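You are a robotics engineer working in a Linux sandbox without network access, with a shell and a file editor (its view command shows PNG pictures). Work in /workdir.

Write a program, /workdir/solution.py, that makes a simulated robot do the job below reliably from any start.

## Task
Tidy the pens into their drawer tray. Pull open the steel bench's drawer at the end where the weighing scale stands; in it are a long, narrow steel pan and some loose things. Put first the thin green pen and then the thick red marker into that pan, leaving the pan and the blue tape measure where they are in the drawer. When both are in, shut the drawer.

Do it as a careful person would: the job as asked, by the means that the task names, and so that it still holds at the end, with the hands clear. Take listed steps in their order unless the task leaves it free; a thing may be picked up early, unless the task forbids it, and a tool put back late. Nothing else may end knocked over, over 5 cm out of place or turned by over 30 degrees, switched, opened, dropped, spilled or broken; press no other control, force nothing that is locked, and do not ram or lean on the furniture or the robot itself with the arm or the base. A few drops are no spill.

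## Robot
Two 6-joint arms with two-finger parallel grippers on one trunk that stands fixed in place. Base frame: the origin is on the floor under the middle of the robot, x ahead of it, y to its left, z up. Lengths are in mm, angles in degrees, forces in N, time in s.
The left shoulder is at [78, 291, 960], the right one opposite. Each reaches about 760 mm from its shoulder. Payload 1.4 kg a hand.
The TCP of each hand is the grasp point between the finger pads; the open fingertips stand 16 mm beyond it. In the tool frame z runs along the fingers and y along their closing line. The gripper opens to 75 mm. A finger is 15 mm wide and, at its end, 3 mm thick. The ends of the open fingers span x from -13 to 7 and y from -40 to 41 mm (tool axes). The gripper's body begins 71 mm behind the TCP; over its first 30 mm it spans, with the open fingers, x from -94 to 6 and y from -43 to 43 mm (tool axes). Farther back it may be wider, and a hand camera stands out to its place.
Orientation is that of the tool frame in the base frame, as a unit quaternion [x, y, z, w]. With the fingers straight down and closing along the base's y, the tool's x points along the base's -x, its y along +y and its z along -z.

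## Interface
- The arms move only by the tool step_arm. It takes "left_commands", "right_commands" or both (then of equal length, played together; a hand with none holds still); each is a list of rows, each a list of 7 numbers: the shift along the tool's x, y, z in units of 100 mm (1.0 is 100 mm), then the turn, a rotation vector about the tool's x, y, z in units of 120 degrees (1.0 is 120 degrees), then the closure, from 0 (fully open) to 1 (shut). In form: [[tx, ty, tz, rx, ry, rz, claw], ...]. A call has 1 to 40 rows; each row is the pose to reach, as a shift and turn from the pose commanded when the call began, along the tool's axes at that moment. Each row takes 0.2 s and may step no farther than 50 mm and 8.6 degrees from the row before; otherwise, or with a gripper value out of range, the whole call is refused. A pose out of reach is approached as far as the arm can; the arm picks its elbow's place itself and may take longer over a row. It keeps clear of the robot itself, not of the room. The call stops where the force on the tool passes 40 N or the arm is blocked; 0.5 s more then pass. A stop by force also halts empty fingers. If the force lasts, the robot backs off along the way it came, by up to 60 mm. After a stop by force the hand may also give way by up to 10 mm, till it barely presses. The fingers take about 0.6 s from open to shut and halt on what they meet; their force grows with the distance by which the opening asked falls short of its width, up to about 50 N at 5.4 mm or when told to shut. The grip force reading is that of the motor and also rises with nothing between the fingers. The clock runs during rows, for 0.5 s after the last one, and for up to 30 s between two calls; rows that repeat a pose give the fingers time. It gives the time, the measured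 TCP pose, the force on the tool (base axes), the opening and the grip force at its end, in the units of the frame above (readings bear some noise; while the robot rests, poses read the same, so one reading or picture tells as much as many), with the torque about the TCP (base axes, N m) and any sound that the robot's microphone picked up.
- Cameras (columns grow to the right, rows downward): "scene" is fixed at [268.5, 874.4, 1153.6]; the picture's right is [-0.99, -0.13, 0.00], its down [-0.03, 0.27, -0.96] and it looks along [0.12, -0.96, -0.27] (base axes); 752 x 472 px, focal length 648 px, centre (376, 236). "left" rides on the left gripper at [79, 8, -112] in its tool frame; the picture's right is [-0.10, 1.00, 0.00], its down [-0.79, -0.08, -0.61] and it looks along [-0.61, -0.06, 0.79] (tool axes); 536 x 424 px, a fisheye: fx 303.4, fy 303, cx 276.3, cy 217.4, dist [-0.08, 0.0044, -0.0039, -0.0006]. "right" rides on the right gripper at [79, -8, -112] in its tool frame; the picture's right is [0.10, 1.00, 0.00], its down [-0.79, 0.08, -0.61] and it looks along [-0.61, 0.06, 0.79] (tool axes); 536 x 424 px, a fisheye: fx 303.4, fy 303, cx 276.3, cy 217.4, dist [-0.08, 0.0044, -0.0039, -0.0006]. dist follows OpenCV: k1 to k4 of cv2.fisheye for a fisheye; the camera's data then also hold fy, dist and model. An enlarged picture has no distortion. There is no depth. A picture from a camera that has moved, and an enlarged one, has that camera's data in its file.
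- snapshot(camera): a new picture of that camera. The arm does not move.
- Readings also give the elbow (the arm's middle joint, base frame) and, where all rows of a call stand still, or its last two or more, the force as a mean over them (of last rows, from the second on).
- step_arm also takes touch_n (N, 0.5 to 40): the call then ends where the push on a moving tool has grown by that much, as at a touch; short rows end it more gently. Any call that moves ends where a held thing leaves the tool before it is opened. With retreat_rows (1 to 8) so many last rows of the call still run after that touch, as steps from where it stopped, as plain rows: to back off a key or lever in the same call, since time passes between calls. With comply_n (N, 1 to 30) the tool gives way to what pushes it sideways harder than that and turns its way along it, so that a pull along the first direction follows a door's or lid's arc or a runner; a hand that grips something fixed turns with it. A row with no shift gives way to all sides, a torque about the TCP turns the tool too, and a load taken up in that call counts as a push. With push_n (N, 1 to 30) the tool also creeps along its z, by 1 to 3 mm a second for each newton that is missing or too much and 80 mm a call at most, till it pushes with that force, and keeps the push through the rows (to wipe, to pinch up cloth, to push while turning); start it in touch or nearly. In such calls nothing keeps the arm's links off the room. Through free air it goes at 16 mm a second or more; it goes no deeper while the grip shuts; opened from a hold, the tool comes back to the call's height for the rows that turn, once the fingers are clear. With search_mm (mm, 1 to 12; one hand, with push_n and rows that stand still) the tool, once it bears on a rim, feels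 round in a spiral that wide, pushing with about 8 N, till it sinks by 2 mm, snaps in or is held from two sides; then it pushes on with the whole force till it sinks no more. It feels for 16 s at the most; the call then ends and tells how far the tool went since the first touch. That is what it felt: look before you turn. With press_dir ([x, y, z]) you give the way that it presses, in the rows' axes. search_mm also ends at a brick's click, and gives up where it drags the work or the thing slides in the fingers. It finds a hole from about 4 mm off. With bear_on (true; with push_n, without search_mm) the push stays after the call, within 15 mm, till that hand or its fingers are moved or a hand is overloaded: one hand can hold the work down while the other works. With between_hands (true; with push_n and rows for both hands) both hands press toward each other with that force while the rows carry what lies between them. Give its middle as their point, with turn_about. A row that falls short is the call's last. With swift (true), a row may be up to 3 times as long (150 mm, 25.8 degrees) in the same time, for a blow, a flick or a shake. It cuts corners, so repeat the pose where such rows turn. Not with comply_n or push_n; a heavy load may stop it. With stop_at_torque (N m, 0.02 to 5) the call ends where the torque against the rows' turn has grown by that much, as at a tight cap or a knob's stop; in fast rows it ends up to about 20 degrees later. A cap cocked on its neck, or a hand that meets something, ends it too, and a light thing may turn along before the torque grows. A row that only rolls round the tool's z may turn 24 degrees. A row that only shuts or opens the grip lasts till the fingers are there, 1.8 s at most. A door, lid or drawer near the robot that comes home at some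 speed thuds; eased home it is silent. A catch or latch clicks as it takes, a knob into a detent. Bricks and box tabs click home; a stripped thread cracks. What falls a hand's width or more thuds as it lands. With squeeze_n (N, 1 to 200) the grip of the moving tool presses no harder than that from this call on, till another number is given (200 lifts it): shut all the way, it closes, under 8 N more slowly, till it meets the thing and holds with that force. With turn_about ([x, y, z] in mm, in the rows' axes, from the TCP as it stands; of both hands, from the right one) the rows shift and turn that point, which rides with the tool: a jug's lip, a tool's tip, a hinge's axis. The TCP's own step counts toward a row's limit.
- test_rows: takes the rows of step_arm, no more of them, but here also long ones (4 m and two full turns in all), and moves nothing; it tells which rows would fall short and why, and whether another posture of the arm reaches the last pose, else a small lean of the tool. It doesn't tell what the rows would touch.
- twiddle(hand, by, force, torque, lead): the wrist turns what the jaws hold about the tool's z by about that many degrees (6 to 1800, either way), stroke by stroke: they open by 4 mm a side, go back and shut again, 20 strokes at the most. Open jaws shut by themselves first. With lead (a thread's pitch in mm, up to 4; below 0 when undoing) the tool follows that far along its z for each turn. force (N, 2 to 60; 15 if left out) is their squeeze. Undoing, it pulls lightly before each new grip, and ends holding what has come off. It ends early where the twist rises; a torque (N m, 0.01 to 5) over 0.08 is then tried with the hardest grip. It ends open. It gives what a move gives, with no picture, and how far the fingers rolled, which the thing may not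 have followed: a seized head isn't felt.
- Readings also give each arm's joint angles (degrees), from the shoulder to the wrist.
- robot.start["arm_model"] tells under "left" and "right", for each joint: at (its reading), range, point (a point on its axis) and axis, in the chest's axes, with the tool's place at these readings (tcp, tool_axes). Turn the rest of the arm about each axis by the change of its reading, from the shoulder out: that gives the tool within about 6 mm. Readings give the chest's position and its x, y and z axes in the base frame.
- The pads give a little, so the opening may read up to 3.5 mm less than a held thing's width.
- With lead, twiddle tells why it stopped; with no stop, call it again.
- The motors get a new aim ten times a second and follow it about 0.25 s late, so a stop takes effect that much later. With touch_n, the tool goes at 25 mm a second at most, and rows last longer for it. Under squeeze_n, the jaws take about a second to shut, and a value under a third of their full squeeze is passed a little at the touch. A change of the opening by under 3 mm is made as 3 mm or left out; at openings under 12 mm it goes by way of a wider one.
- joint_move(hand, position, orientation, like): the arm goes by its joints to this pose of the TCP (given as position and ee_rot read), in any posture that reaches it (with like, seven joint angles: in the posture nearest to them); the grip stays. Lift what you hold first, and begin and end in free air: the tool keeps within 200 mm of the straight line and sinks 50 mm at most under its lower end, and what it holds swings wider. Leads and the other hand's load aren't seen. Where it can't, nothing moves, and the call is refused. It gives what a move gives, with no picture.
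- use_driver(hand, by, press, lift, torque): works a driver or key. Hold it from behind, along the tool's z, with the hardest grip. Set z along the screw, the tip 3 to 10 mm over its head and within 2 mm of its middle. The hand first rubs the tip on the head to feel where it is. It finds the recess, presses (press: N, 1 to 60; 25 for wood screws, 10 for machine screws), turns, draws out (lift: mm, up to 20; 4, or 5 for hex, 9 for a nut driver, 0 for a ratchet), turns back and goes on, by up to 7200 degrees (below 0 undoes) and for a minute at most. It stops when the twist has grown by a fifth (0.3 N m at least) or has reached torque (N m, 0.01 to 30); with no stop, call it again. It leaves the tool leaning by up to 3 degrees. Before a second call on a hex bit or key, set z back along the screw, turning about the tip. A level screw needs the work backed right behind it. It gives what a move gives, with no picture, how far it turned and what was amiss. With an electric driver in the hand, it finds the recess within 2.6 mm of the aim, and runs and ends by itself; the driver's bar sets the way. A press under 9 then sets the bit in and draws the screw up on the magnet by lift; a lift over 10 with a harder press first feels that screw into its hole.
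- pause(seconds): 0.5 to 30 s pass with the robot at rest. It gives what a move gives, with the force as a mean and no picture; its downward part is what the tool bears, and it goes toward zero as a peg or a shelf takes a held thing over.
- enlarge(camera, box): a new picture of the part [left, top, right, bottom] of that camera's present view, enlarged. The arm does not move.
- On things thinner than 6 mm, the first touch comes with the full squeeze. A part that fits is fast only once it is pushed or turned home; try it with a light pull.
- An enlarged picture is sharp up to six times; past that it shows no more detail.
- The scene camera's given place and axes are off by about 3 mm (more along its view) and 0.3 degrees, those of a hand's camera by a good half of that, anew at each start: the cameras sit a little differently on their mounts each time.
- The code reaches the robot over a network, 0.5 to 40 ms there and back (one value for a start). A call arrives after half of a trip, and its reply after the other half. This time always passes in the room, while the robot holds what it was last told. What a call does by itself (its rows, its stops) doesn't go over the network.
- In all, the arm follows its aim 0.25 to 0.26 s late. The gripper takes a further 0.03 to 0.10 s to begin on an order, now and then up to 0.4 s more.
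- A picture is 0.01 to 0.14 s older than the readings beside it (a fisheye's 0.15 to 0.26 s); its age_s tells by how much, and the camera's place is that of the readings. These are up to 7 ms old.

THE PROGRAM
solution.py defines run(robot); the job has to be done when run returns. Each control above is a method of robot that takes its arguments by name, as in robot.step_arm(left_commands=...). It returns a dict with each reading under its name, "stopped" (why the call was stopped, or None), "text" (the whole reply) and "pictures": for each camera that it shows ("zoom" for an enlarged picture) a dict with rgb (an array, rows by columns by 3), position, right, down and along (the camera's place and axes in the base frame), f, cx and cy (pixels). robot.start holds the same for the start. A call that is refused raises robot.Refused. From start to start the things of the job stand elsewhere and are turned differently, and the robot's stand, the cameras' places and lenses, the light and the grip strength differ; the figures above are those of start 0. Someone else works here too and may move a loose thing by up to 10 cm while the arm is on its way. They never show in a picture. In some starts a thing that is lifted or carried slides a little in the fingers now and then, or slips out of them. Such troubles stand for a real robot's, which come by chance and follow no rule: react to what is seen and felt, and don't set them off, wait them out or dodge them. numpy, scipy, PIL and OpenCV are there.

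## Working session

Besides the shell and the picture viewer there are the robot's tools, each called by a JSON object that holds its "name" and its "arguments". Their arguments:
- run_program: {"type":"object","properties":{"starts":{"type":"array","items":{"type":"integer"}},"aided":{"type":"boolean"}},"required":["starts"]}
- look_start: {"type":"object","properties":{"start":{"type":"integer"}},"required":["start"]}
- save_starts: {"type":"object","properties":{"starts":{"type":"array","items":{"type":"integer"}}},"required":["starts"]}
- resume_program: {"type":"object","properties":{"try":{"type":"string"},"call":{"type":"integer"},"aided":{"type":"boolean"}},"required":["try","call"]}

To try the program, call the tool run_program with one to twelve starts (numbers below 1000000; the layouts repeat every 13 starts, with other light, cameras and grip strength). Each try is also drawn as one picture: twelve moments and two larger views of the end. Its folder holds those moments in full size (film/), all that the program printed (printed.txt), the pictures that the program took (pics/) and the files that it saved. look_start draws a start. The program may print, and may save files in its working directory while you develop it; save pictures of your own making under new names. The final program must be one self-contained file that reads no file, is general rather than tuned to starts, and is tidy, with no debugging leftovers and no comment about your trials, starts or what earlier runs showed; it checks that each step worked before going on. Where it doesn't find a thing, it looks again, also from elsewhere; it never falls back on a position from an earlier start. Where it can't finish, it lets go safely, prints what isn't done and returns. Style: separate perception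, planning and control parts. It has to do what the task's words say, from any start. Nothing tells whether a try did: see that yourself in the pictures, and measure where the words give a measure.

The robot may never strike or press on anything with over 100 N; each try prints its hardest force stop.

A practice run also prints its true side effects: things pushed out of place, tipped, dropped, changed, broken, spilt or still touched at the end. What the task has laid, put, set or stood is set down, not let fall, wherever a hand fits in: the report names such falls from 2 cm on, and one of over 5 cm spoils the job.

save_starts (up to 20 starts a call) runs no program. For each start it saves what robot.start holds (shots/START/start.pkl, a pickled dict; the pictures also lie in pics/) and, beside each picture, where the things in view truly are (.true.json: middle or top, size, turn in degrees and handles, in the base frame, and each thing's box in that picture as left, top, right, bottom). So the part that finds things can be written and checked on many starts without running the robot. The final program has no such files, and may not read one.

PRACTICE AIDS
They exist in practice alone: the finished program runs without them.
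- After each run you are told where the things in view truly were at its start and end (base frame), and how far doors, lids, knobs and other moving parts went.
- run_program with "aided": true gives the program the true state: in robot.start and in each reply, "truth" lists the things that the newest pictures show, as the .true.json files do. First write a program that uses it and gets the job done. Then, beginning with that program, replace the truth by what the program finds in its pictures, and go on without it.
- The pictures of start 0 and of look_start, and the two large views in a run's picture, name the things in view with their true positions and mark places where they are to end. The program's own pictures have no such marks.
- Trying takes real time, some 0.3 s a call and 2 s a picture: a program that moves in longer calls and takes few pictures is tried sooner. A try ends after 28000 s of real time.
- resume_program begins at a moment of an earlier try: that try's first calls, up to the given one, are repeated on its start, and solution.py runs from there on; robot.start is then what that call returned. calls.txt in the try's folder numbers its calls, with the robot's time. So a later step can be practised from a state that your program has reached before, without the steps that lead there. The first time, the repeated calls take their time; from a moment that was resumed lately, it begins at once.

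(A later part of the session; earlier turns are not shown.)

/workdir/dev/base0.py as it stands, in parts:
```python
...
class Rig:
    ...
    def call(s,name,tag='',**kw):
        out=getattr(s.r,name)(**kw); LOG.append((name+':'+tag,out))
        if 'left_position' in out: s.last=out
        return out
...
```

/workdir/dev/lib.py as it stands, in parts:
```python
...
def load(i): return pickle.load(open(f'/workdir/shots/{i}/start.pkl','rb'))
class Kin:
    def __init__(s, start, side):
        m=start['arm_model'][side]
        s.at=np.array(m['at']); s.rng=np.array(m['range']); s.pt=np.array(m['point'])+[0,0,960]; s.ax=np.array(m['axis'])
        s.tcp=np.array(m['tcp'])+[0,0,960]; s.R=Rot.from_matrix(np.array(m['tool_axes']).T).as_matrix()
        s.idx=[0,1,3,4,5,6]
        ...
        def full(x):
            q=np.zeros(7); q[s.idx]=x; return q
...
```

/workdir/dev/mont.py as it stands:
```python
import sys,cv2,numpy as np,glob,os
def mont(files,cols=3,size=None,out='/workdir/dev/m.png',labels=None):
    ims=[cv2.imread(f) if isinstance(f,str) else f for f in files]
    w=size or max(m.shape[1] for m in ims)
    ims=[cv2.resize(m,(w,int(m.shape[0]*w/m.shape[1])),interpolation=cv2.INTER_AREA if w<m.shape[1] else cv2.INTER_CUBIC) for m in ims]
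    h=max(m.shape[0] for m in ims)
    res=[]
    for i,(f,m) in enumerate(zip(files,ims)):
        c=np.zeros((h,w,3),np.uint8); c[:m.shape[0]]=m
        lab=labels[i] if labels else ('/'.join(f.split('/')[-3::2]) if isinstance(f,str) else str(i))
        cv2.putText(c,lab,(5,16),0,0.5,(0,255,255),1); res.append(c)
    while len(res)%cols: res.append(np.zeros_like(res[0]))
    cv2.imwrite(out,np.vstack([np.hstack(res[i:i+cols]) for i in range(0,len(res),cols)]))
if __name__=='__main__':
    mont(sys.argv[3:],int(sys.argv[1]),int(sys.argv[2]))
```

View /workdir/dev/m.png

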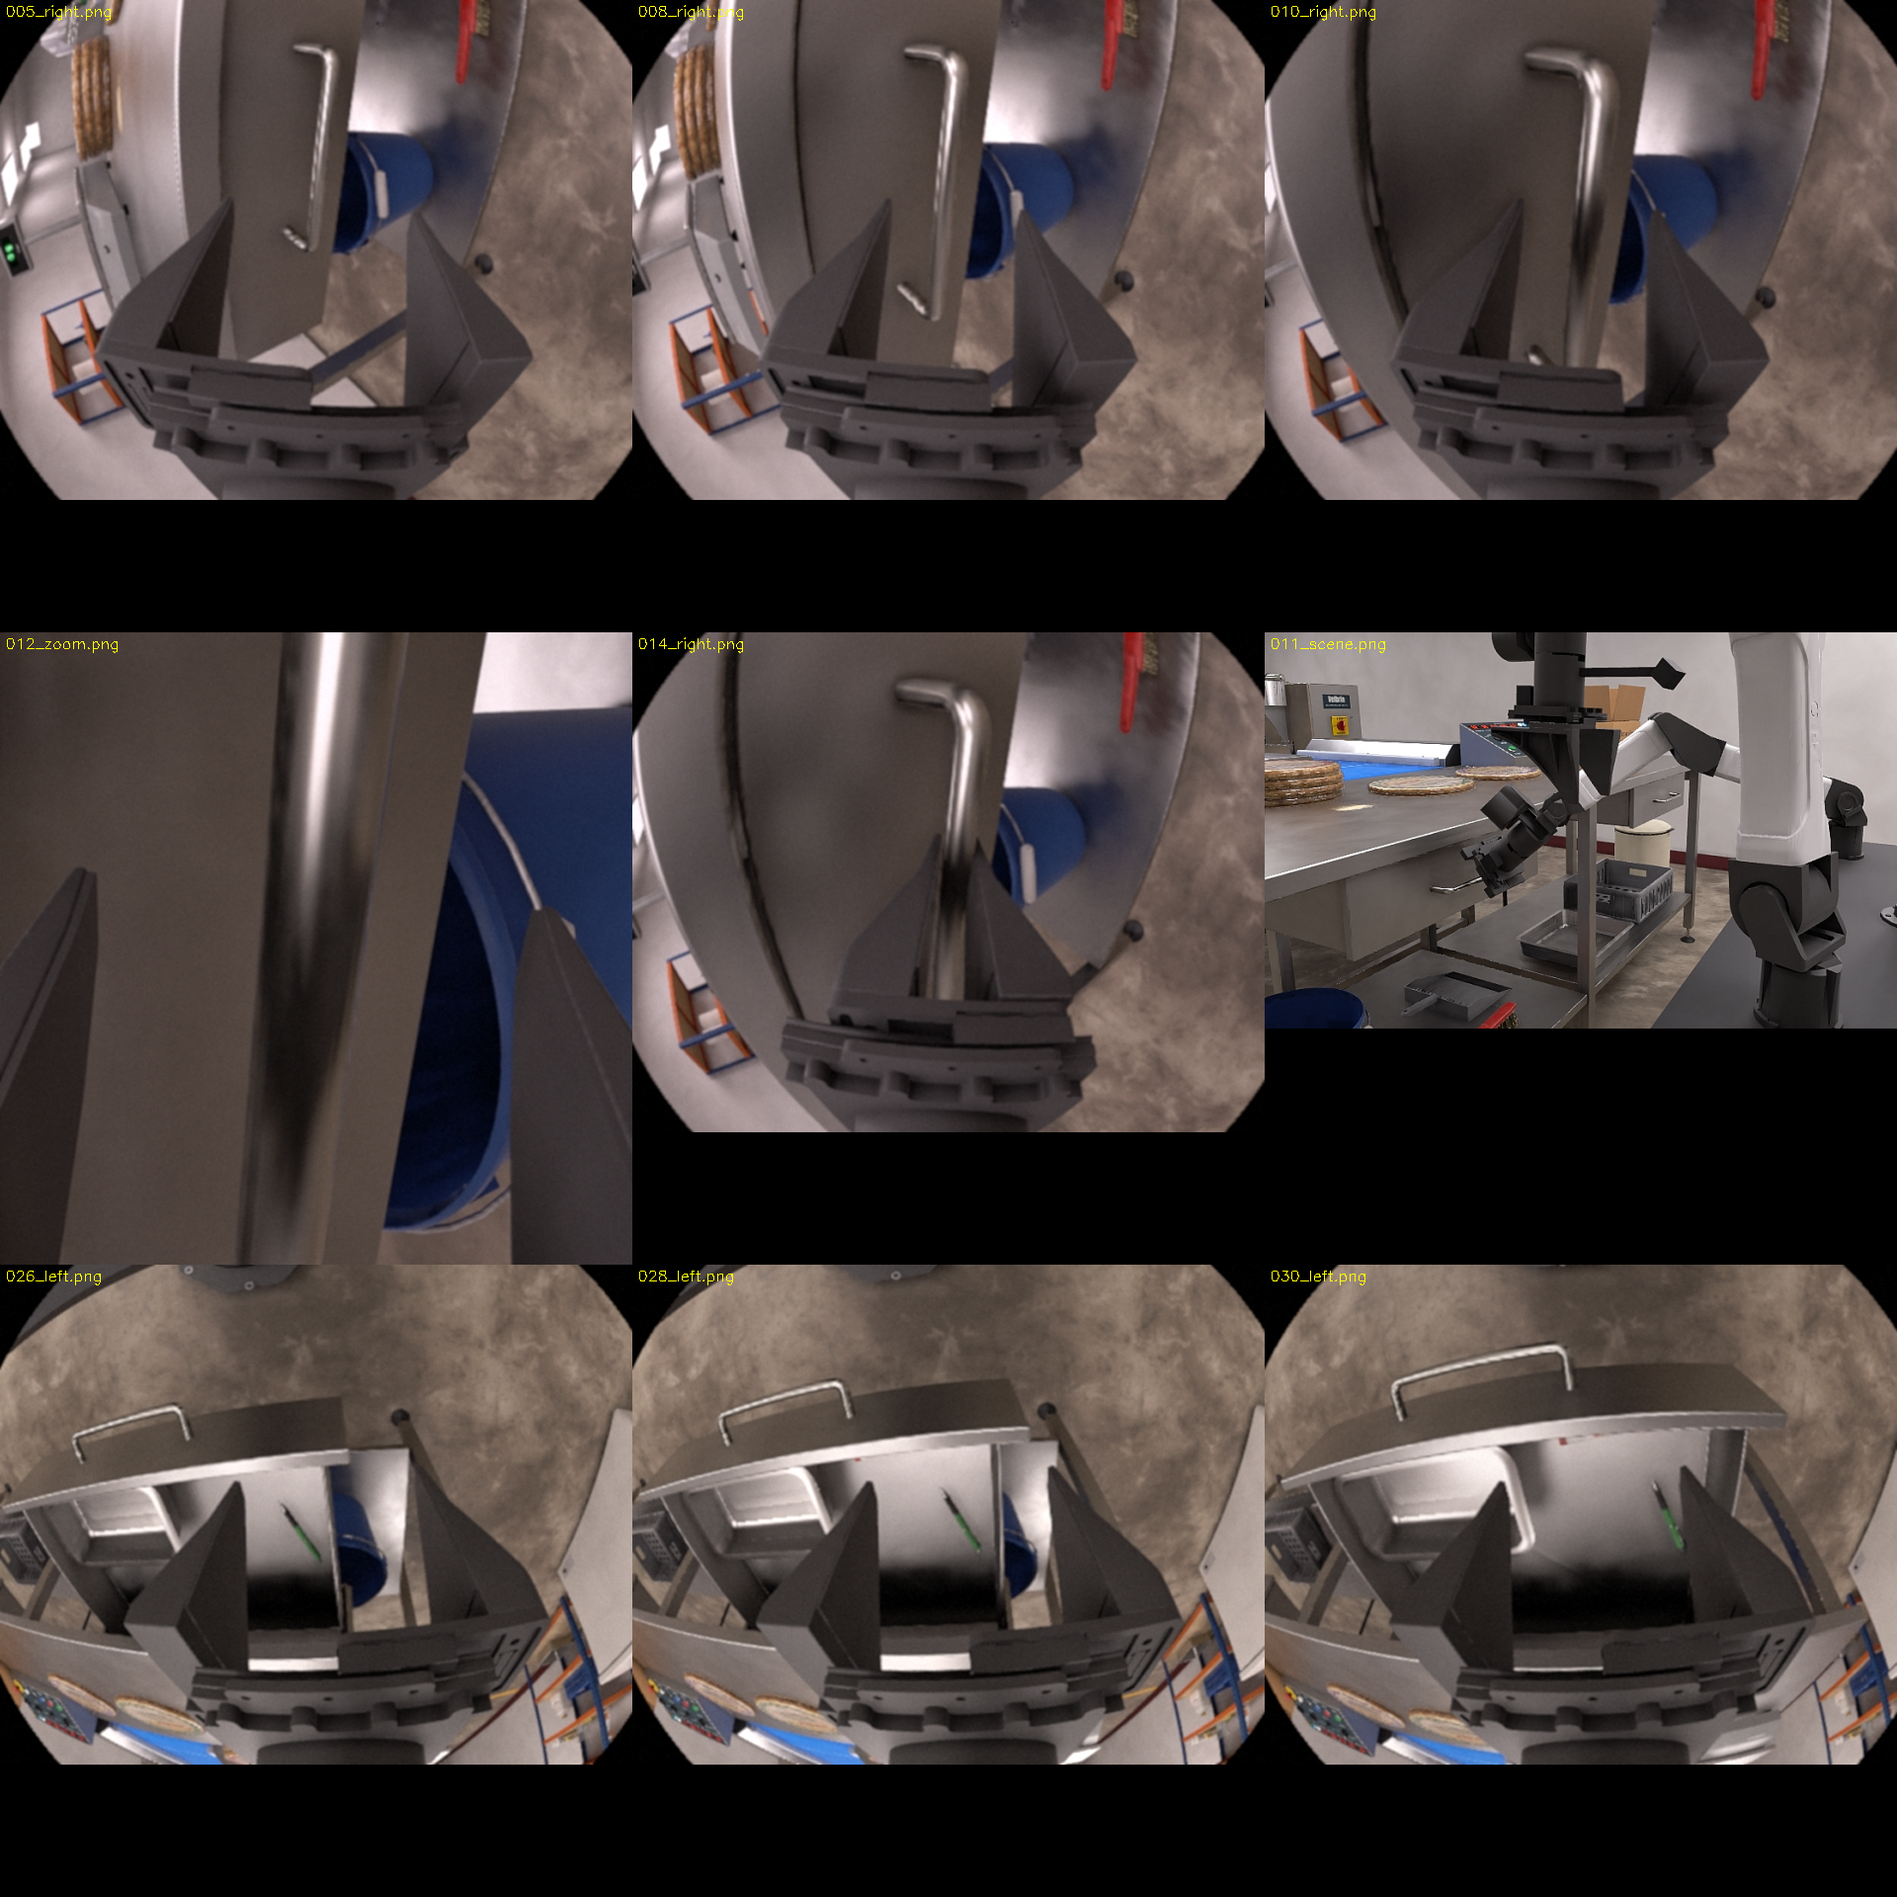

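```bash
cd /workdir; cat > dev/kin.py <<'EOF'
def unit(v):
    v = np.asarray(v, float)
    return v / np.linalg.norm(v, axis=-1, keepdims=True)


def turn(axis, degrees):
    """Rotation matrices about one axis, for one angle or an array of angles."""
    return Rot.from_rotvec(np.multiply.outer(np.radians(degrees), unit(axis))).as_matrix()


def frame(z, y):
    """Tool axes (as columns) with the fingers along z, closing as nearly along y as possible."""
    z = unit(z)
    y = unit(y - z * (np.asarray(y) @ z))
    return np.column_stack([np.cross(y, z), y, z])


def wrap(degrees):
    return (degrees + 180.0) % 360.0 - 180.0


class Kinematics:
    """Closed-form kinematics of one arm: a yaw joint, three pitch joints, wrist yaw and roll."""

    JOINTS = [0, 1, 3, 4, 5, 6]

    def __init__(self, start, side):
        model = start["arm_model"][side]
        chest = np.array(start["chest position"])
        self.at = np.array(model["at"])[self.JOINTS]
        self.limits = np.array(model["range"])[self.JOINTS]
        self.points = np.array(model["point"])[self.JOINTS] + chest
        self.axes = unit(np.array(model["axis"])[self.JOINTS])
        self.tcp = np.array(model["tcp"]) + chest
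        self.tool = Rot.from_matrix(np.array(model["tool_axes"]).T).as_matrix()
        wrist = self.points[5] + self.axes[5] * ((self.points[4] - self.points[5]) @ self.axes[5])
        self.wrist_in_tool = (wrist - self.tcp) @ self.tool
        self.outward = np.cross(self.axes[1], UP)
        chain = np.array([self.points[1], self.points[2], self.points[3], wrist]) - self.points[0]
        planar = np.column_stack([chain @ self.outward, chain[:, 2]])
        links = np.diff(planar, axis=0)
        self.shoulder = planar[0]
        self.lengths = np.linalg.norm(links, axis=1)
        self.pitches = np.degrees(np.arctan2(links[:, 0], links[:, 1]))

    def forward(self, joints):
        """TCP, tool axes and the joints' places for one set of joint angles."""
        rot, shift, places = np.eye(3), np.zeros(3), []
        for point, axis, change in zip(self.points, self.axes, joints - self.at):
            places.append(rot @ point + shift)
            step = turn(axis, change)
            shift = shift + rot @ (point - step @ point)
            rot = rot @ step
        return rot @ self.tcp + shift, rot @ self.tool, np.array(places)

    def inverse(self, tcp, axes):
        """Joint angles for an array of poses, and the degrees left to the nearest limit."""
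        tcp, axes = np.reshape(tcp, (-1, 3)), np.reshape(axes, (-1, 3, 3))
        wrist = tcp + axes @ self.wrist_in_tool - self.points[0]
        radius = np.hypot(wrist[:, 0], wrist[:, 1])
        outward = wrist * [1, 1, 0] / radius[:, None]
        yaw = np.degrees(np.arctan2(np.cross(self.outward, outward)[:, 2], outward @ self.outward))
        hand = np.arctan2(np.sum(axes[:, :, 2] * outward, axis=1), axes[:, 2, 2]) % (2 * np.pi)
        upper, fore, last = self.lengths
        ahead = radius - last * np.sin(hand) - self.shoulder[0]
        above = wrist[:, 2] - last * np.cos(hand) - self.shoulder[1]
        span = np.hypot(ahead, above)
        bend = np.arccos(np.clip((span ** 2 - upper ** 2 - fore ** 2) / (2 * upper * fore), -1, 1))
        first = np.arctan2(ahead, above) - np.arctan2(fore * np.sin(bend), upper + fore * np.cos(bend))
        pitch = np.degrees(np.column_stack([first, first + bend, hand])) - self.pitches
        carried = turn(UP, yaw) @ turn(self.axes[1], pitch[:, 2])
        rest = np.swapaxes(carried, 1, 2) @ axes @ self.tool.T
        side, roll = self.axes[4], self.axes[5]
        across = np.cross(side, roll)
        swing = np.degrees(np.arctan2((rest @ roll) @ across, (rest @ roll) @ roll))
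        rolled = np.swapaxes(turn(side, swing), 1, 2) @ rest @ side
        spin = np.degrees(np.arctan2(-rolled @ across, rolled @ side))
        joints = self.at + np.column_stack(
            [yaw * self.axes[0][2], np.diff(pitch, axis=1, prepend=0.0), swing, spin])
        joints[:, 5] = wrap(joints[:, 5])
        spare = np.minimum(joints - self.limits[:, 0], self.limits[:, 1] - joints).min(axis=1)
        return joints, np.minimum(spare, (upper + fore - span) * 2)
EOF
cat > dev/t4.py <<'EOF'
import sys; sys.path.insert(0,'dev')
from lib import *
UP=np.array([0,0,1.])
exec(open('dev/kin.py').read())
L=pickle.load(open('runs/003_start4/log.pkl','rb'))
s=L[0][1]
for h in ('left','right'):
  k=Kinematics(s,h); print(k.lengths,k.wrist_in_tool,k.shoulder)
  for n,o in L:
    if h+'_position' in o and n.startswith('step'):
        p=np.array(o[h+'_position']); R=Rot.from_quat(o[h+'_ee_rot']).as_matrix()
        q,m=k.inverse(p,R); qq=np.array(o[h+'_joint angles'])[k.JOINTS]
        print(h,n,q[0]-qq,m,k.forward(qq)[0]-p)
k=Kinematics(s,'left')
for yaw in (0,-30,-60,-90,30,60):
 for back in (0,15):
  print('yaw',yaw,'back',back)
  R=turn(UP,yaw)@turn([0,1,0],back)@frame([0,0,-1],[0,1,0])
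  for cy in (50,150):
    row=[]
    for cx in (300,350,400,450):
        zs=np.arange(1300,900,-10); cam=np.c_[np.full(len(zs),cx),np.full(len(zs),cy),zs]
        q,m=k.inverse(cam-R@[79,8,-112],np.repeat(R[None],len(zs),0))
        ok=zs[m>4]; row.append(int(ok[0]) if len(ok) else 0)
    print('  cy',cy,row)
EOF
python3 dev/t4.py
```

```text
[264.   252.18  73.95] [ -43.98    0.01 -166.26] [20.05 40.9 ]
left step_arm:aside [-0.   -0.01 -0.01  0.03  0.08 -0.01] [0.27] [-0.01 -0.27 -0.06]
left step_arm:view [-0.01  0.01 -0.03  0.04  0.08 -0.01] [0.26] [-0.11 -0.27 -0.06]
left step_arm:view [-0.01  0.01 -0.03  0.04  0.08 -0.01] [0.26] [-0.11 -0.27 -0.06]
left step_arm:pre [-0.01  0.01 -0.03  0.04  0.08 -0.01] [0.26] [-0.11 -0.27 -0.06]
left step_arm:at [-0.01  0.01 -0.03  0.04  0.08 -0.01] [0.26] [-0.11 -0.27 -0.06]
left step_arm:grip [-0.01  0.01 -0.03  0.04  0.08 -0.01] [0.26] [-0.11 -0.27 -0.06]
left step_arm:pull [-0.01  0.01 -0.03  0.04  0.08 -0.01] [0.26] [-0.11 -0.27 -0.06]
left step_arm:pull [-0.01  0.01 -0.03  0.04  0.08 -0.01] [0.26] [-0.11 -0.27 -0.06]
left step_arm:pull [-0.01  0.01 -0.03  0.04  0.08 -0.01] [0.26] [-0.11 -0.27 -0.06]
left step_arm:pull [-0.01  0.01 -0.03  0.04  0.08 -0.01] [0.26] [-0.11 -0.27 -0.06]
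left step_arm:grip [-0.   -0.01 -0.01  0.03  0.08 -0.01] [0.27] [-0.01 -0.27 -0.06]
left step_arm:off [-0.   -0.01 -0.01  0.03  0.08 -0.01] [0.27] [-0.01 -0.27 -0.06]
left step_arm:away [-0.   -0.01 -0.01  0.03  0.08 -0.01] [0.27] [-0.01 -0.27 -0.06]
left step_arm:look [-0.03 -0.   -0.04  0.02  0.08 -0.05] [0.28] [-0.21 -0.38 -0.11]
left step_arm:look [-0.08  0.06 -0.1   0.12 -0.04 -0.02] [0.08] [-0.14 -0.33 -0.17]
left step_arm:look [-0.   -0.11  0.16 -0.06  0.09  0.07] [0.46] [ 0.05 -0.34  0.01]
[264.02 252.22  74.01] [ -44.06   -0.06 -166.27] [19.98 40.9 ]
right step_arm:aside [ 0.09 -0.02  0.02  0.01  0.01 -0.03] [9.19] [ 0.44 -0.17 -0.02]
right step_arm:view [ 0.06  0.03 -0.11  0.01  0.03  0.05] [52.55] [-0.12 -0.73 -0.32]
right step_arm:view [-0.01 -0.02 -0.09  0.09  0.06  0.06] [52.46] [-0.21  0.1  -0.54]
right step_arm:pre [ 0.04  0.05 -0.18  0.22  0.03  0.06] [49.26] [ 0.08 -0.46 -0.04]
right step_arm:at [ 0.01 -0.01  0.11 -0.14 -0.06 -0.07] [46.71] [ 0.1  -0.27  0.34]
right step_arm:grip [ 0.02 -0.01 -0.06  0.09 -0.01 -0.01] [46.41] [ 0.03 -0.31 -0.27]
right step_arm:pull [ 0.04  0.06 -0.09  0.08  0.09  0.04] [47.54] [ 0.1  -0.2   0.28]
right step_arm:pull [-0.03  0.04 -0.11  0.15  0.    0.07] [53.67] [-0.21  0.09  0.2 ]
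right step_arm:pull [ 0.01  0.05 -0.1   0.19  0.13  0.03] [50.3] [0.   0.25 0.11]
right step_arm:pull [-0.02 -0.07 -0.05  0.03 -0.06 -0.02] [40.05] [-0.26 -0.44 -0.35]
right step_arm:grip [ 0.04 -0.09  0.1  -0.09  0.02 -0.08] [40.] [ 0.17 -0.03 -0.31]
right step_arm:off [ 0.03  0.04 -0.03 -0.11 -0.01 -0.07] [38.73] [-0.06 -0.59  0.05]
right step_arm:away [ 0.09  0.14 -0.04  0.07  0.03  0.07] [0.43] [ 0.   -0.29  0.23]
right step_arm:look [ 0.07  0.04 -0.07 -0.01  0.03  0.05] [0.51] [-0.31 -0.22 -0.14]
right step_arm:look [ 0.07  0.04 -0.07 -0.01  0.03  0.05] [0.51] [-0.31 -0.22 -0.14]
right step_arm:look [ 0.07  0.04 -0.07 -0.01  0.03  0.05] [0.51] [-0.31 -0.22 -0.14]
yaw 0 back 0
  cy 50 [1060, 1010, 0, 0]
  cy 150 [1090, 1060, 1010, 0]
yaw 0 back 15
  cy 50 [1020, 950, 0, 0]
  cy 150 [1050, 1010, 930, 0]
yaw -30 back 0
  cy 50 [1040, 980, 0, 0]
  cy 150 [1090, 1050, 1000, 0]
yaw -30 back 15
  cy 50 [970, 0, 0, 0]
  cy 150 [1040, 990, 910, 0]
yaw -60 back 0
  cy 50 [1040, 990, 0, 0]
  cy 150 [1090, 1070, 1030, 960]
yaw -60 back 15
  cy 50 [970, 0, 0, 0]
  cy 150 [1050, 1020, 970, 0]
yaw -90 back 0
  cy 50 [1060, 1040, 990, 0]
  cy 150 [1110, 1090, 1070, 1030]
yaw -90 back 15
  cy 50 [1020, 990, 930, 0]
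  cy 150 [1080, 1070, 1050, 1010]
yaw 30 back 0
  cy 50 [1090, 1060, 1010, 0]
  cy 150 [1110, 1080, 1040, 970]
yaw 30 back 15
  cy 50 [1080, 1040, 970, 0]
  cy 150 [1090, 1060, 1000, 0]
yaw 60 back 0
  cy 50 [1110, 1100, 1070, 1020]
  cy 150 [1120, 1110, 1080, 1040]
yaw 60 back 15
  cy 50 [1140, 1120, 1080, 1030]
  cy 150 [1130, 1110, 1080, 1040]
```

```bash
cd /workdir; cat > dev/base1.py <<'EOF'
import numpy as np, cv2, pickle
from scipy.spatial.transform import Rotation as Rot
np.set_printoptions(precision=1, suppress=True, linewidth=200)
UP=np.array([0,0,1.])
LOG=[]
EOF
cat dev/kin.py >> dev/base1.py
cat >> dev/base1.py <<'EOF'
class Rig:
    def __init__(s,robot):
        s.r=robot; s.last=robot.start; s.claw={'left':0.,'right':0.}; LOG.append(('start',robot.start))
        s.kin={h:Kinematics(robot.start,h) for h in s.claw} if 'arm_model' in robot.start else None
    def call(s,name,tag='',**kw):
        out=getattr(s.r,name)(**kw); LOG.append((name+':'+tag,out))
        if 'left_position' in out: s.last=out
        return out
    def pose(s,h): return np.array(s.last[h+'_position']), Rot.from_quat(s.last[h+'_ee_rot']).as_matrix()
    def report(s,h,tag,p,R,o):
        p1,R1=s.pose(h)
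        print(tag,h,'t',o['t'],'aim',np.array(p),'err',p1-p,'rot',np.degrees(Rot.from_matrix(R1@R.T).as_rotvec()),'F',o[h+'_wrist_force'],'gap',o[h+'_finger_gap'],o[h+'_grasp_force'],'stop',o['stopped'])
    def move(s,h,p,R=None,claw=None,step=30,turn=7,hold=0,tag='',**kw):
        p0,R0=s.pose(h); R=R0 if R is None else R
        if claw is not None: s.claw[h]=claw
        d=R0.T@(np.array(p)-p0); rv=np.degrees(Rot.from_matrix(R0.T@R).as_rotvec())
        n=int(max(1,np.ceil(np.linalg.norm(d)/step),np.ceil(np.linalg.norm(rv)/turn))); n=min(n,40-hold)
        rows=[[*map(float,d*min(i,n)/n/100),*map(float,rv*min(i,n)/n/120),float(s.claw[h])] for i in range(1,n+1+hold)]
        o=s.call('step_arm',tag,**{h+'_commands':rows},**kw)
        s.report(h,tag,p,R,o); return o
    def swing(s,h,p,R,claw=None,tag=''):
        if claw is not None: s.claw[h]=claw
        k=s.kin[h]; p0,R0=s.pose(h); q0=k.inverse(p0,R0)[0][0]; q1,m=k.inverse(p,R); q1=q1[0]
        if m[0]<0: print('UNREACHABLE',tag,m,q1)
        for n in range(2,41):
            P=[k.forward(q0+(q1-q0)*i/n)[:2] for i in range(n+1)]
            if max(max(np.linalg.norm(a[0]-b[0])/35,Rot.from_matrix(a[1].T@b[1]).magnitude()/np.radians(7.5)) for a,b in zip(P,P[1:]))<1: break
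        rows=[[*map(float,R0.T@(a-p0)/100),*map(float,np.degrees(Rot.from_matrix(R0.T@b).as_rotvec())/120),float(s.claw[h])] for a,b in P[1:]]
        o=s.call('step_arm',tag,**{h+'_commands':rows}); s.report(h,tag,p,R,o); return o
    def grip(s,h,claw,n=1,**kw):
        s.claw[h]=claw
        o=s.call('step_arm','grip',**{h+'_commands':[[0,0,0,0,0,0,float(claw)]]*n},**kw)
        print('grip',h,'t',o['t'],s.pose(h)[0],'gap',o[h+'_finger_gap'],o[h+'_grasp_force'],'F',o[h+'_wrist_force'],o['stopped']); return o
    def snap(s,c,tag): return s.call('snapshot',tag,camera=c)
def dump(): pickle.dump(LOG,open('log.pkl','wb'))
def run(robot):
    try: go(robot)
    finally: dump()
EOF
cat > dev/e2.py <<'EOF'
def go(robot):
    g=Rig(robot)
    H=np.array([t for t in robot.start['truth'] if t['name']=='tool drawer'][0]['handles'][0])
    DOWN=frame([0,0,-1],[0,1,0])
    t=np.radians(40); R=frame([np.cos(t),0,-np.sin(t)],[-np.sin(t),0,-np.cos(t)])
    G=H+[0,-30,0]
    g.swing('left',[280,330,1000],DOWN,tag='aside')
    g.swing('right',[430,-100,900],R,tag='view0'); g.snap('right','view0')
    print(g.call('test_rows',right_commands=[[0,0,0,0,0,0,0],[0,0,9,0,0,0,0]])['text'])
    g.move('right',G-R[:,2]*150,R,tag='view1'); g.snap('right','view1')
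    g.move('right',G-R[:,2]*60,R,claw=0.3,tag='pre'); g.snap('right','view2')
    g.move('right',G,R,step=10,tag='at'); g.snap('right','view3')
    g.grip('right',1)
    g.move('right',g.pose('right')[0]+[-330,0,0],step=12,comply_n=10,tag='pull')
    g.move('right',g.pose('right')[0]*[0,1,1]+[H[0]-378,0,0],step=6,comply_n=10,tag='pull')
    g.grip('right',0.3)
    g.move('right',g.pose('right')[0]-R[:,2]*30,tag='off')
    g.move('right',g.pose('right')[0]+[0,0,100],tag='off')
    g.swing('right',[250,-330,1000],DOWN,claw=0,tag='away')
    g.snap('scene','open')
    F=H[0]-380+58
    for h,sg in (('left',1),('right',-1)):
      for i,(yaw,cam) in enumerate(((0,[F+10,H[1]+sg*170,1060]),(60,[F+70,H[1]+sg*90,1070]),(90,[F+130,H[1]+sg*50,1040]))):
        Rv=turn(UP,yaw*sg)@DOWN
        p=np.array(cam)-Rv@[79,8*sg,-112]
        while g.kin[h].inverse(p,Rv)[1][0]<3 and p[2]>900: p[2]-=5
        g.swing(h,p,Rv,tag='look'); g.snap(h,f'look{h}{i}')
      g.swing(h,[250,330*sg,1000],DOWN,tag='away')
EOF
cat dev/base1.py dev/e2.py > solution.py
```

```text
(no output)
```

{"name": "run_program", "arguments": {"starts": [0,7], "aided": true}}

```text
start 0: the program ran to its end; ended at 44 s after 32 calls; force stops 0; side effects: none; picture: runs/004_start0/film.png
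truly, at the start (base frame, mm): tool drawer middle [816.0, 0.0, 771.0], slid to 0.0 (shut 0.0, open 380.0)
truly, at the end (base frame, mm): tool drawer middle [506.0, 0.0, 771.0], slid to 309.8 (shut 0.0, open 380.0); pen middle [529.0, 129.0, 740.0], turned 65.0 degrees; small steel pan middle [480.0, -100.0, 767.0], turned -90.0 degrees; marker pen middle [435.0, 113.0, 744.0], turned -65.0 degrees
truly, parts that move: tool drawer slides from 0 (shut) to 380 (open) mm: 0 at the start, 0 to 309.8 on the way, 309.8 at the end; bucket handle turns from 93 (shut) to -93 (open) degrees: 93 at the start, 93 to 93 on the way, 93 at the end
clear posture reaches the last pose from here)
view1 right t 6.9 aim [511.1 -30.  886.4] err [-4.9  0.5 -1.8] rot [-0.2 -0.5  0.2] F [-5.6, -5.5, 1.2] gap 75.0 0.1 stop None
pre right t 8.3 aim [580.  -30.  828.6] err [-1.3 -2.4  0.2] rot [-1.1  0.2 -0.1] F [-6.0, -3.9, 1.6] gap 53.0 0.0 stop None
at right t 10.3 aim [626. -30. 790.] err [4.3 3.2 2.8] rot [ 0.5 -0.6 -0. ] F [-10.9, -7.2, 2.9] gap 53.0 0.0 stop None
grip right t 11.5 [628.3 -26.5 789.1] gap 11.9 50.1 F [-0.3, 1.2, 0.2] None
pull right t 17.6 aim [298.3 -26.5 789.1] err [29.  -3.2  7.6] rot [-2.5 -4.3 -1.6] F [16.5, 1.2, 0.1] gap 12.1 50.1 stop None
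pull right t 18.6 aim [248.  -29.7 796.7] err [72.  -0.1  0.4] rot [-0.3 -0.1 -0. ] F [16.1, 0.4, 0.0] gap 11.9 50.1 stop None
grip right t 19.9 [307.4 -22.5 789.3] gap 51.9 0.1 F [5.6, 1.1, -2.1] None
off right t 20.6 aim [284.4 -22.5 808.6] err [-2.8  3.2  0.1] rot [0.7 0.6 0.9] F [5.5, 2.1, -1.3] gap 51.9 0.0 stop None
off right t 22.0 aim [281.6 -19.3 908.7] err [-6.1 -3.  -8.2] rot [-2.3  1.4  1. ] F [0.6, -1.3, -3.8] gap 51.9 0.1 stop None
UNREACHABLE away [-352.5] [ -7.3  -7.7 107.3 440.5  90.   -7.3]
away right t 25.6 aim [ 250 -330 1000] err [-1.3  2.2 -5. ] rot [0.9 0.9 0.1] F [-1.0, 1.5, -2.1] gap 75.0 0.1 stop None
look left t 27.6 aim [393. 162. 948.] err [-2.5 -0.7  3.6] rot [-0.5 -0.1 -0.5] F [-8.8, 4.5, -3.5] gap 75.0 0.0 stop None
look left t 30.0 aim [420.4 154.4 958. ] err [ 2.  -1.8 -0.2] rot [-0.1 -0.2  0.1] F [2.0, -1.7, 1.7] gap 75.0 0.0 stop None
look left t 31.4 aim [442. 129. 928.] err [0.6 2.1 5.1] rot [-0.2 -0.2  0.2] F [1.0, 0.6, 1.0] gap 75.0 0.1 stop None
away left t 34.6 aim [ 250  330 1000] err [ 1.1 -2.5 -4.3] rot [0.3 0.2 0.6] F [4.7, -0.4, 2.7] gap 75.0 0.1 stop None
UNREACHABLE look [-337.] [ 20.1  30.5  84.5 425.   90.   20.1]
look right t 36.8 aim [ 393. -162.  898.] err [ 0.1 -2.1  8.6] rot [0.5 0.  0.1] F [-7.1, -2.6, -1.7] gap 75.0 0.1 stop None
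UNREACHABLE look [-336.5] [ 15.7  29.6  86.  424.5  90.   75.7]
look right t 39.2 aim [ 420.4 -154.4  898. ] err [ 1.9  3.1 -2.8] rot [-0.3 -0.5  0.3] F [-3.4, -0.7, -1.0] gap 75.0 0.2 stop None
UNREACHABLE look [-337.1] [ 18.4  30.8  84.2 425.1  90.  108.4]
look right t 40.8 aim [ 442. -129.  898.] err [-1.2 -3.8  0.6] rot [-0.1 -0.4 -0.2] F [-4.8, -2.1, -0.4] gap 75.0 0.0 stop None
UNREACHABLE away [-352.5] [ -7.3  -7.7 107.3 440.5  90.   -7.3]
away right t 43.9 aim [ 250 -330 1000] err [4.5 3.6 0.4] rot [ 0.   0.  -0.5] F [3.7, 1.5, 2.2] gap 75.0 0.1 stop None

start 7: the program ran to its end; ended at 47 s after 32 calls; force stops 0; side effects: none; picture: runs/004_start7/film.png
truly, at the start (base frame, mm): tool drawer middle [866.0, -100.0, 771.0], slid to 0.0 (shut 0.0, open 380.0)
truly, at the end (base frame, mm): tool drawer middle [500.0, -100.0, 771.0], slid to 366.6 (shut 0.0, open 380.0); pen middle [566.0, 61.0, 740.0], turned -10.0 degrees; small steel pan middle [512.0, -255.0, 767.0], turned 179.0 degrees; marker pen middle [413.0, 48.0, 744.0], turned -75.0 degrees
truly, parts that move: tool drawer slides from 0 (shut) to 380 (open) mm: 0 at the start, 0 to 366.6 on the way, 366.6 at the end; bucket handle turns from 93 (shut) to -93 (open) degrees: 93 at the start, 93 to 93 on the way, 93 at the end

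view1 right t 7.8 aim [ 561.1 -130.   886.4] err [-3.5 -0.3  3. ] rot [-0.4 -0.6 -0.1] F [-5.6, -2.8, 1.0] gap 75.0 0.0 stop None
pre right t 9.1 aim [ 630.  -130.   828.6] err [-1.5  2.4 -2.5] rot [-0.4  0.4 -0. ] F [-7.3, -3.9, 2.1] gap 53.0 0.0 stop None
at right t 10.9 aim [ 676. -130.  790.] err [ 1.6 -0.3  1.6] rot [ 0.6 -0.2  0.2] F [-11.9, -3.7, 2.9] gap 53.0 0.1 stop None
grip right t 12.0 [ 675.5 -130.3  788.3] gap 11.8 60.2 F [-7.8, -3.3, 2.7] None
pull right t 18.2 aim [ 345.5 -130.3  788.3] err [22.8 -2.1  2.2] rot [-0.3 -2.9 -0.2] F [18.3, 0.4, -6.0] gap 11.8 60.1 stop None
pull right t 20.7 aim [ 298.  -132.4  790.5] err [10.9 -0.8  2.3] rot [-0.7 -0.2 -0.4] F [16.9, -0.8, -2.5] gap 11.8 59.8 stop None
grip right t 21.8 [ 294.4 -135.5  786.1] gap 52.2 0.0 F [1.2, -0.2, -3.3] None
off right t 22.6 aim [ 271.4 -135.5  805.4] err [-0.7  3.2 -0.9] rot [0.4 0.8 0.5] F [1.7, 0.3, -3.9] gap 52.2 0.0 stop None
off right t 23.9 aim [ 270.7 -132.3  904.5] err [-2.7 -3.7 -2.5] rot [-0.7  0.4 -0.1] F [1.4, 1.1, -3.1] gap 52.2 0.1 stop None
UNREACHABLE away [-352.5] [ -7.3  -7.8 107.2 440.5  90.   -7.3]
away right t 27.4 aim [ 250 -330 1000] err [-1.2  3.3  0. ] rot [ 0.3 -0.1  0. ] F [-0.5, 1.2, -2.8] gap 75.0 0.1 stop None
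look left t 30.4 aim [443.  62. 903.] err [0.9 0.6 3.7] rot [-0.6 -0.6 -0.1] F [-10.6, 6.7, -2.9] gap 75.0 0.0 stop None
look left t 32.7 aim [470.4  54.4 913. ] err [ -3.3  -0.3 -10.5] rot [ 0.8  1.3 -0.3] F [-2.5, 0.7, -1.3] gap 75.0 0.0 stop None
look left t 34.3 aim [492.  29. 898.] err [ 4.4  3.3 13. ] rot [-0.6 -1.6  0.2] F [-0.3, 1.3, -0.4] gap 75.0 0.1 stop None
away left t 37.5 aim [ 250  330 1000] err [-0.4 -4.  -0.7] rot [0.3 1.  0.3] F [3.3, -1.1, 2.7] gap 75.0 0.1 stop None
UNREACHABLE look [-340.8] [  5.1  36.9  74.3 428.8  90.    5.1]
look right t 39.6 aim [ 443. -262.  898.] err [-0.8 -4.6  6. ] rot [ 0.3 -0.2 -0.3] F [-8.4, -1.2, -1.2] gap 75.0 0.0 stop None
UNREACHABLE look [-341.4] [  1.   37.9  72.7 429.4  90.   61. ]
look right t 41.9 aim [ 470.4 -254.4  898. ] err [1.2 4.4 1.1] rot [-0.1 -0.2  0.5] F [-0.8, -0.3, -0.1] gap 75.0 0.1 stop None
UNREACHABLE look [-341.5] [  3.6  38.   72.5 429.5  90.   93.6]
look right t 43.4 aim [ 492. -229.  898.] err [ 2.4 -3.8  1.2] rot [ 0.  -0.5 -0.4] F [1.2, -1.4, 1.2] gap 75.0 0.0 stop None
UNREACHABLE away [-352.5] [ -7.3  -7.8 107.2 440.5  90.   -7.3]
away right t 46.6 aim [ 250 -330 1000] err [ 3.2  2.3 -1.5] rot [-0.2  0.1  0. ] F [2.1, 1.6, 1.9] gap 75.0 0.1 stop None
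```

```bash
cd /workdir; sed -i 's/        joints\[:, 5\] = wrap(joints\[:, 5\])/        middle = self.limits.mean(axis=1)\n        joints = middle + wrap(joints - middle)/' dev/kin.py; head -8 runs/004_start0/printed.txt; python3 -c "
import pickle
L=pickle.load(open('runs/004_start0/log.pkl','rb'))
for n,o in L:
    if 'pull' in n: print(n,o['text'],[k for k in o])
"; ls runs/004_start0/pics/*.png | tr '\n' ' '; python3 dev/mont.py 4 500 $(ls runs/004_start0/pics/*.png | tail -7) $(ls runs/004_start7/pics/*.png | tail -7)
```

```text
aside left t 1.8 aim [ 280  330 1000] err [ 0.8  0.6 -1.7] rot [ 0.5 -0.1  0.1] F [4.2, -0.1, 2.4] gap 75.0 0.1 stop None
UNREACHABLE view0 [-271.7] [ 45.1  16.2 124.1 359.7 122.9 -57.1]
view0 right t 5.5 aim [ 430 -100  900] err [1.1 0.2 4.1] rot [ 0.8  0.2 -0.4] F [0.7, 0.0, 1.1] gap 75.0 0.1 stop None
right hand would fall short: row 2 (row 2: the arm is stretched; short by 540.0 mm and 0.0 degrees; no clear posture reaches the last pose from here)
view1 right t 6.9 aim [511.1 -30.  886.4] err [-4.9  0.5 -1.8] rot [-0.2 -0.5  0.2] F [-5.6, -5.5, 1.2] gap 75.0 0.1 stop None
pre right t 8.3 aim [580.  -30.  828.6] err [-1.3 -2.4  0.2] rot [-1.1  0.2 -0.1] F [-6.0, -3.9, 1.6] gap 53.0 0.0 stop None
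at right t 10.3 aim [626. -30. 790.] err [4.3 3.2 2.8] rot [ 0.5 -0.6 -0. ] F [-10.9, -7.2, 2.9] gap 53.0 0.0 stop None
grip right t 11.5 [628.3 -26.5 789.1] gap 11.9 50.1 F [-0.3, 1.2, 0.2] None
step_arm:pull t: 17.6
left_position: [280.7, 330.7, 998.3]
left_ee_rot: [-0.001, 1.0, 0.004, 0.001]
left_wrist_force: [2.8, -0.3, 1.8]
left_ft_torque: [0.07, 0.0, 0.01]
left_finger_gap: 75.0
left_grasp_force: 0.1
left_joint angles: [-6.3, -1.2, 0.0, 101.7, 79.5, 90.5, -6.2]
left_elbow: [74.0, 302.0, 1224.0]
right_position: [327.3, -29.7, 796.7]
right_ee_rot: [0.641, -0.62, 0.341, -0.298]
right_wrist_force: [16.5, 1.2, 0.1]
right_ft_torque: [-0.46, 0.13, 0.57]
right_finger_gap: 12.1
right_grasp_force: 50.1
right_joint angles: [67.4, 37.1, 0.0, 123.7, -5.5, 139.4, -36.0]
right_elbow: [128.9, -135.2, 1171.0]
right joints allow a turn about the tool's z of: [30.0, 0.0]
chest position: [0.3, 0.2, 960.1]
chest axes: [[1.0, 0.0, -0.0003], [0.0, 1.0, 0.0], [0.0003, 0.0, 1.0]] ['stopped', 'text', 't', 'left_position', 'left_ee_rot', 'left_wrist_force', 'left_ft_torque', 'left_finger_gap', 'left_grasp_force', 'left_joint angles', 'left_elbow', 'right_position', 'right_ee_rot', 'right_wrist_force', 'right_ft_torque', 'right_finger_gap', 'right_grasp_force', 'right_joint angles', 'right_elbow', "right joints allow a turn about the tool's z of", 'chest position', 'chest axes', 'truth', 'pictures']
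step_arm:pull t: 18.6
left_position: [280.7, 330.7, 998.3]
left_ee_rot: [-0.001, 1.0, 0.004, 0.001]
left_wrist_force: [2.6, -1.1, 1.8]
left_ft_torque: [0.02, -0.02, 0.03]
left_finger_gap: 75.0
left_grasp_force: 0.1
left_joint angles: [-6.3, -1.2, 0.0, 101.7, 79.5, 90.5, -6.2]
left_elbow: [74.0, 302.0, 1224.0]
right_position: [320.0, -29.8, 797.1]
right_ee_rot: [0.641, -0.619, 0.343, -0.297]
right_wrist_force: [16.1, 0.4, 0.0]
right_ft_torque: [-0.5, 0.06, 0.56]
right_finger_gap: 11.9
right_grasp_force: 50.1
right_joint angles: [68.5, 36.8, 0.0, 123.9, -4.0, 140.0, -34.4]
right_elbow: [125.1, -133.9, 1171.1]
right hand out of reach, approached as far as the arm can: row 2 (row 2: the arm would meet the robot's body; short by 5.0 mm and 0.0 degrees)
right joints allow a turn about the tool's z of: [20.0, 0.0]
chest position: [0.3, 0.2, 960.1]
chest axes: [[1.0, 0.0, -0.0003], [0.0, 1.0, 0.0], [0.0003, 0.0, 1.0]] ['stopped', 'text', 't', 'left_position', 'left_ee_rot', 'left_wrist_force', 'left_ft_torque', 'left_finger_gap', 'left_grasp_force', 'left_joint angles', 'left_elbow', 'right_position', 'right_ee_rot', 'right_wrist_force', 'right_ft_torque', 'right_finger_gap', 'right_grasp_force', 'right_joint angles', 'right_elbow', 'right hand out of reach, approached as far as the arm can', "right joints allow a turn about the tool's z of", 'chest position', 'chest axes', 'truth', 'pictures']
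runs/004_start0/pics/000_left.png runs/004_start0/pics/000_right.png runs/004_start0/pics/000_scene.png runs/004_start0/pics/004_right.png runs/004_start0/pics/007_right.png runs/004_start0/pics/009_right.png runs/004_start0/pics/011_right.png runs/004_start0/pics/022_scene.png runs/004_start0/pics/024_left.png runs/004_start0/pics/026_left.png runs/004_start0/pics/029_left.png runs/004_start0/pics/033_right.png runs/004_start0/pics/035_right.png runs/004_start0/pics/037_right.png 
```

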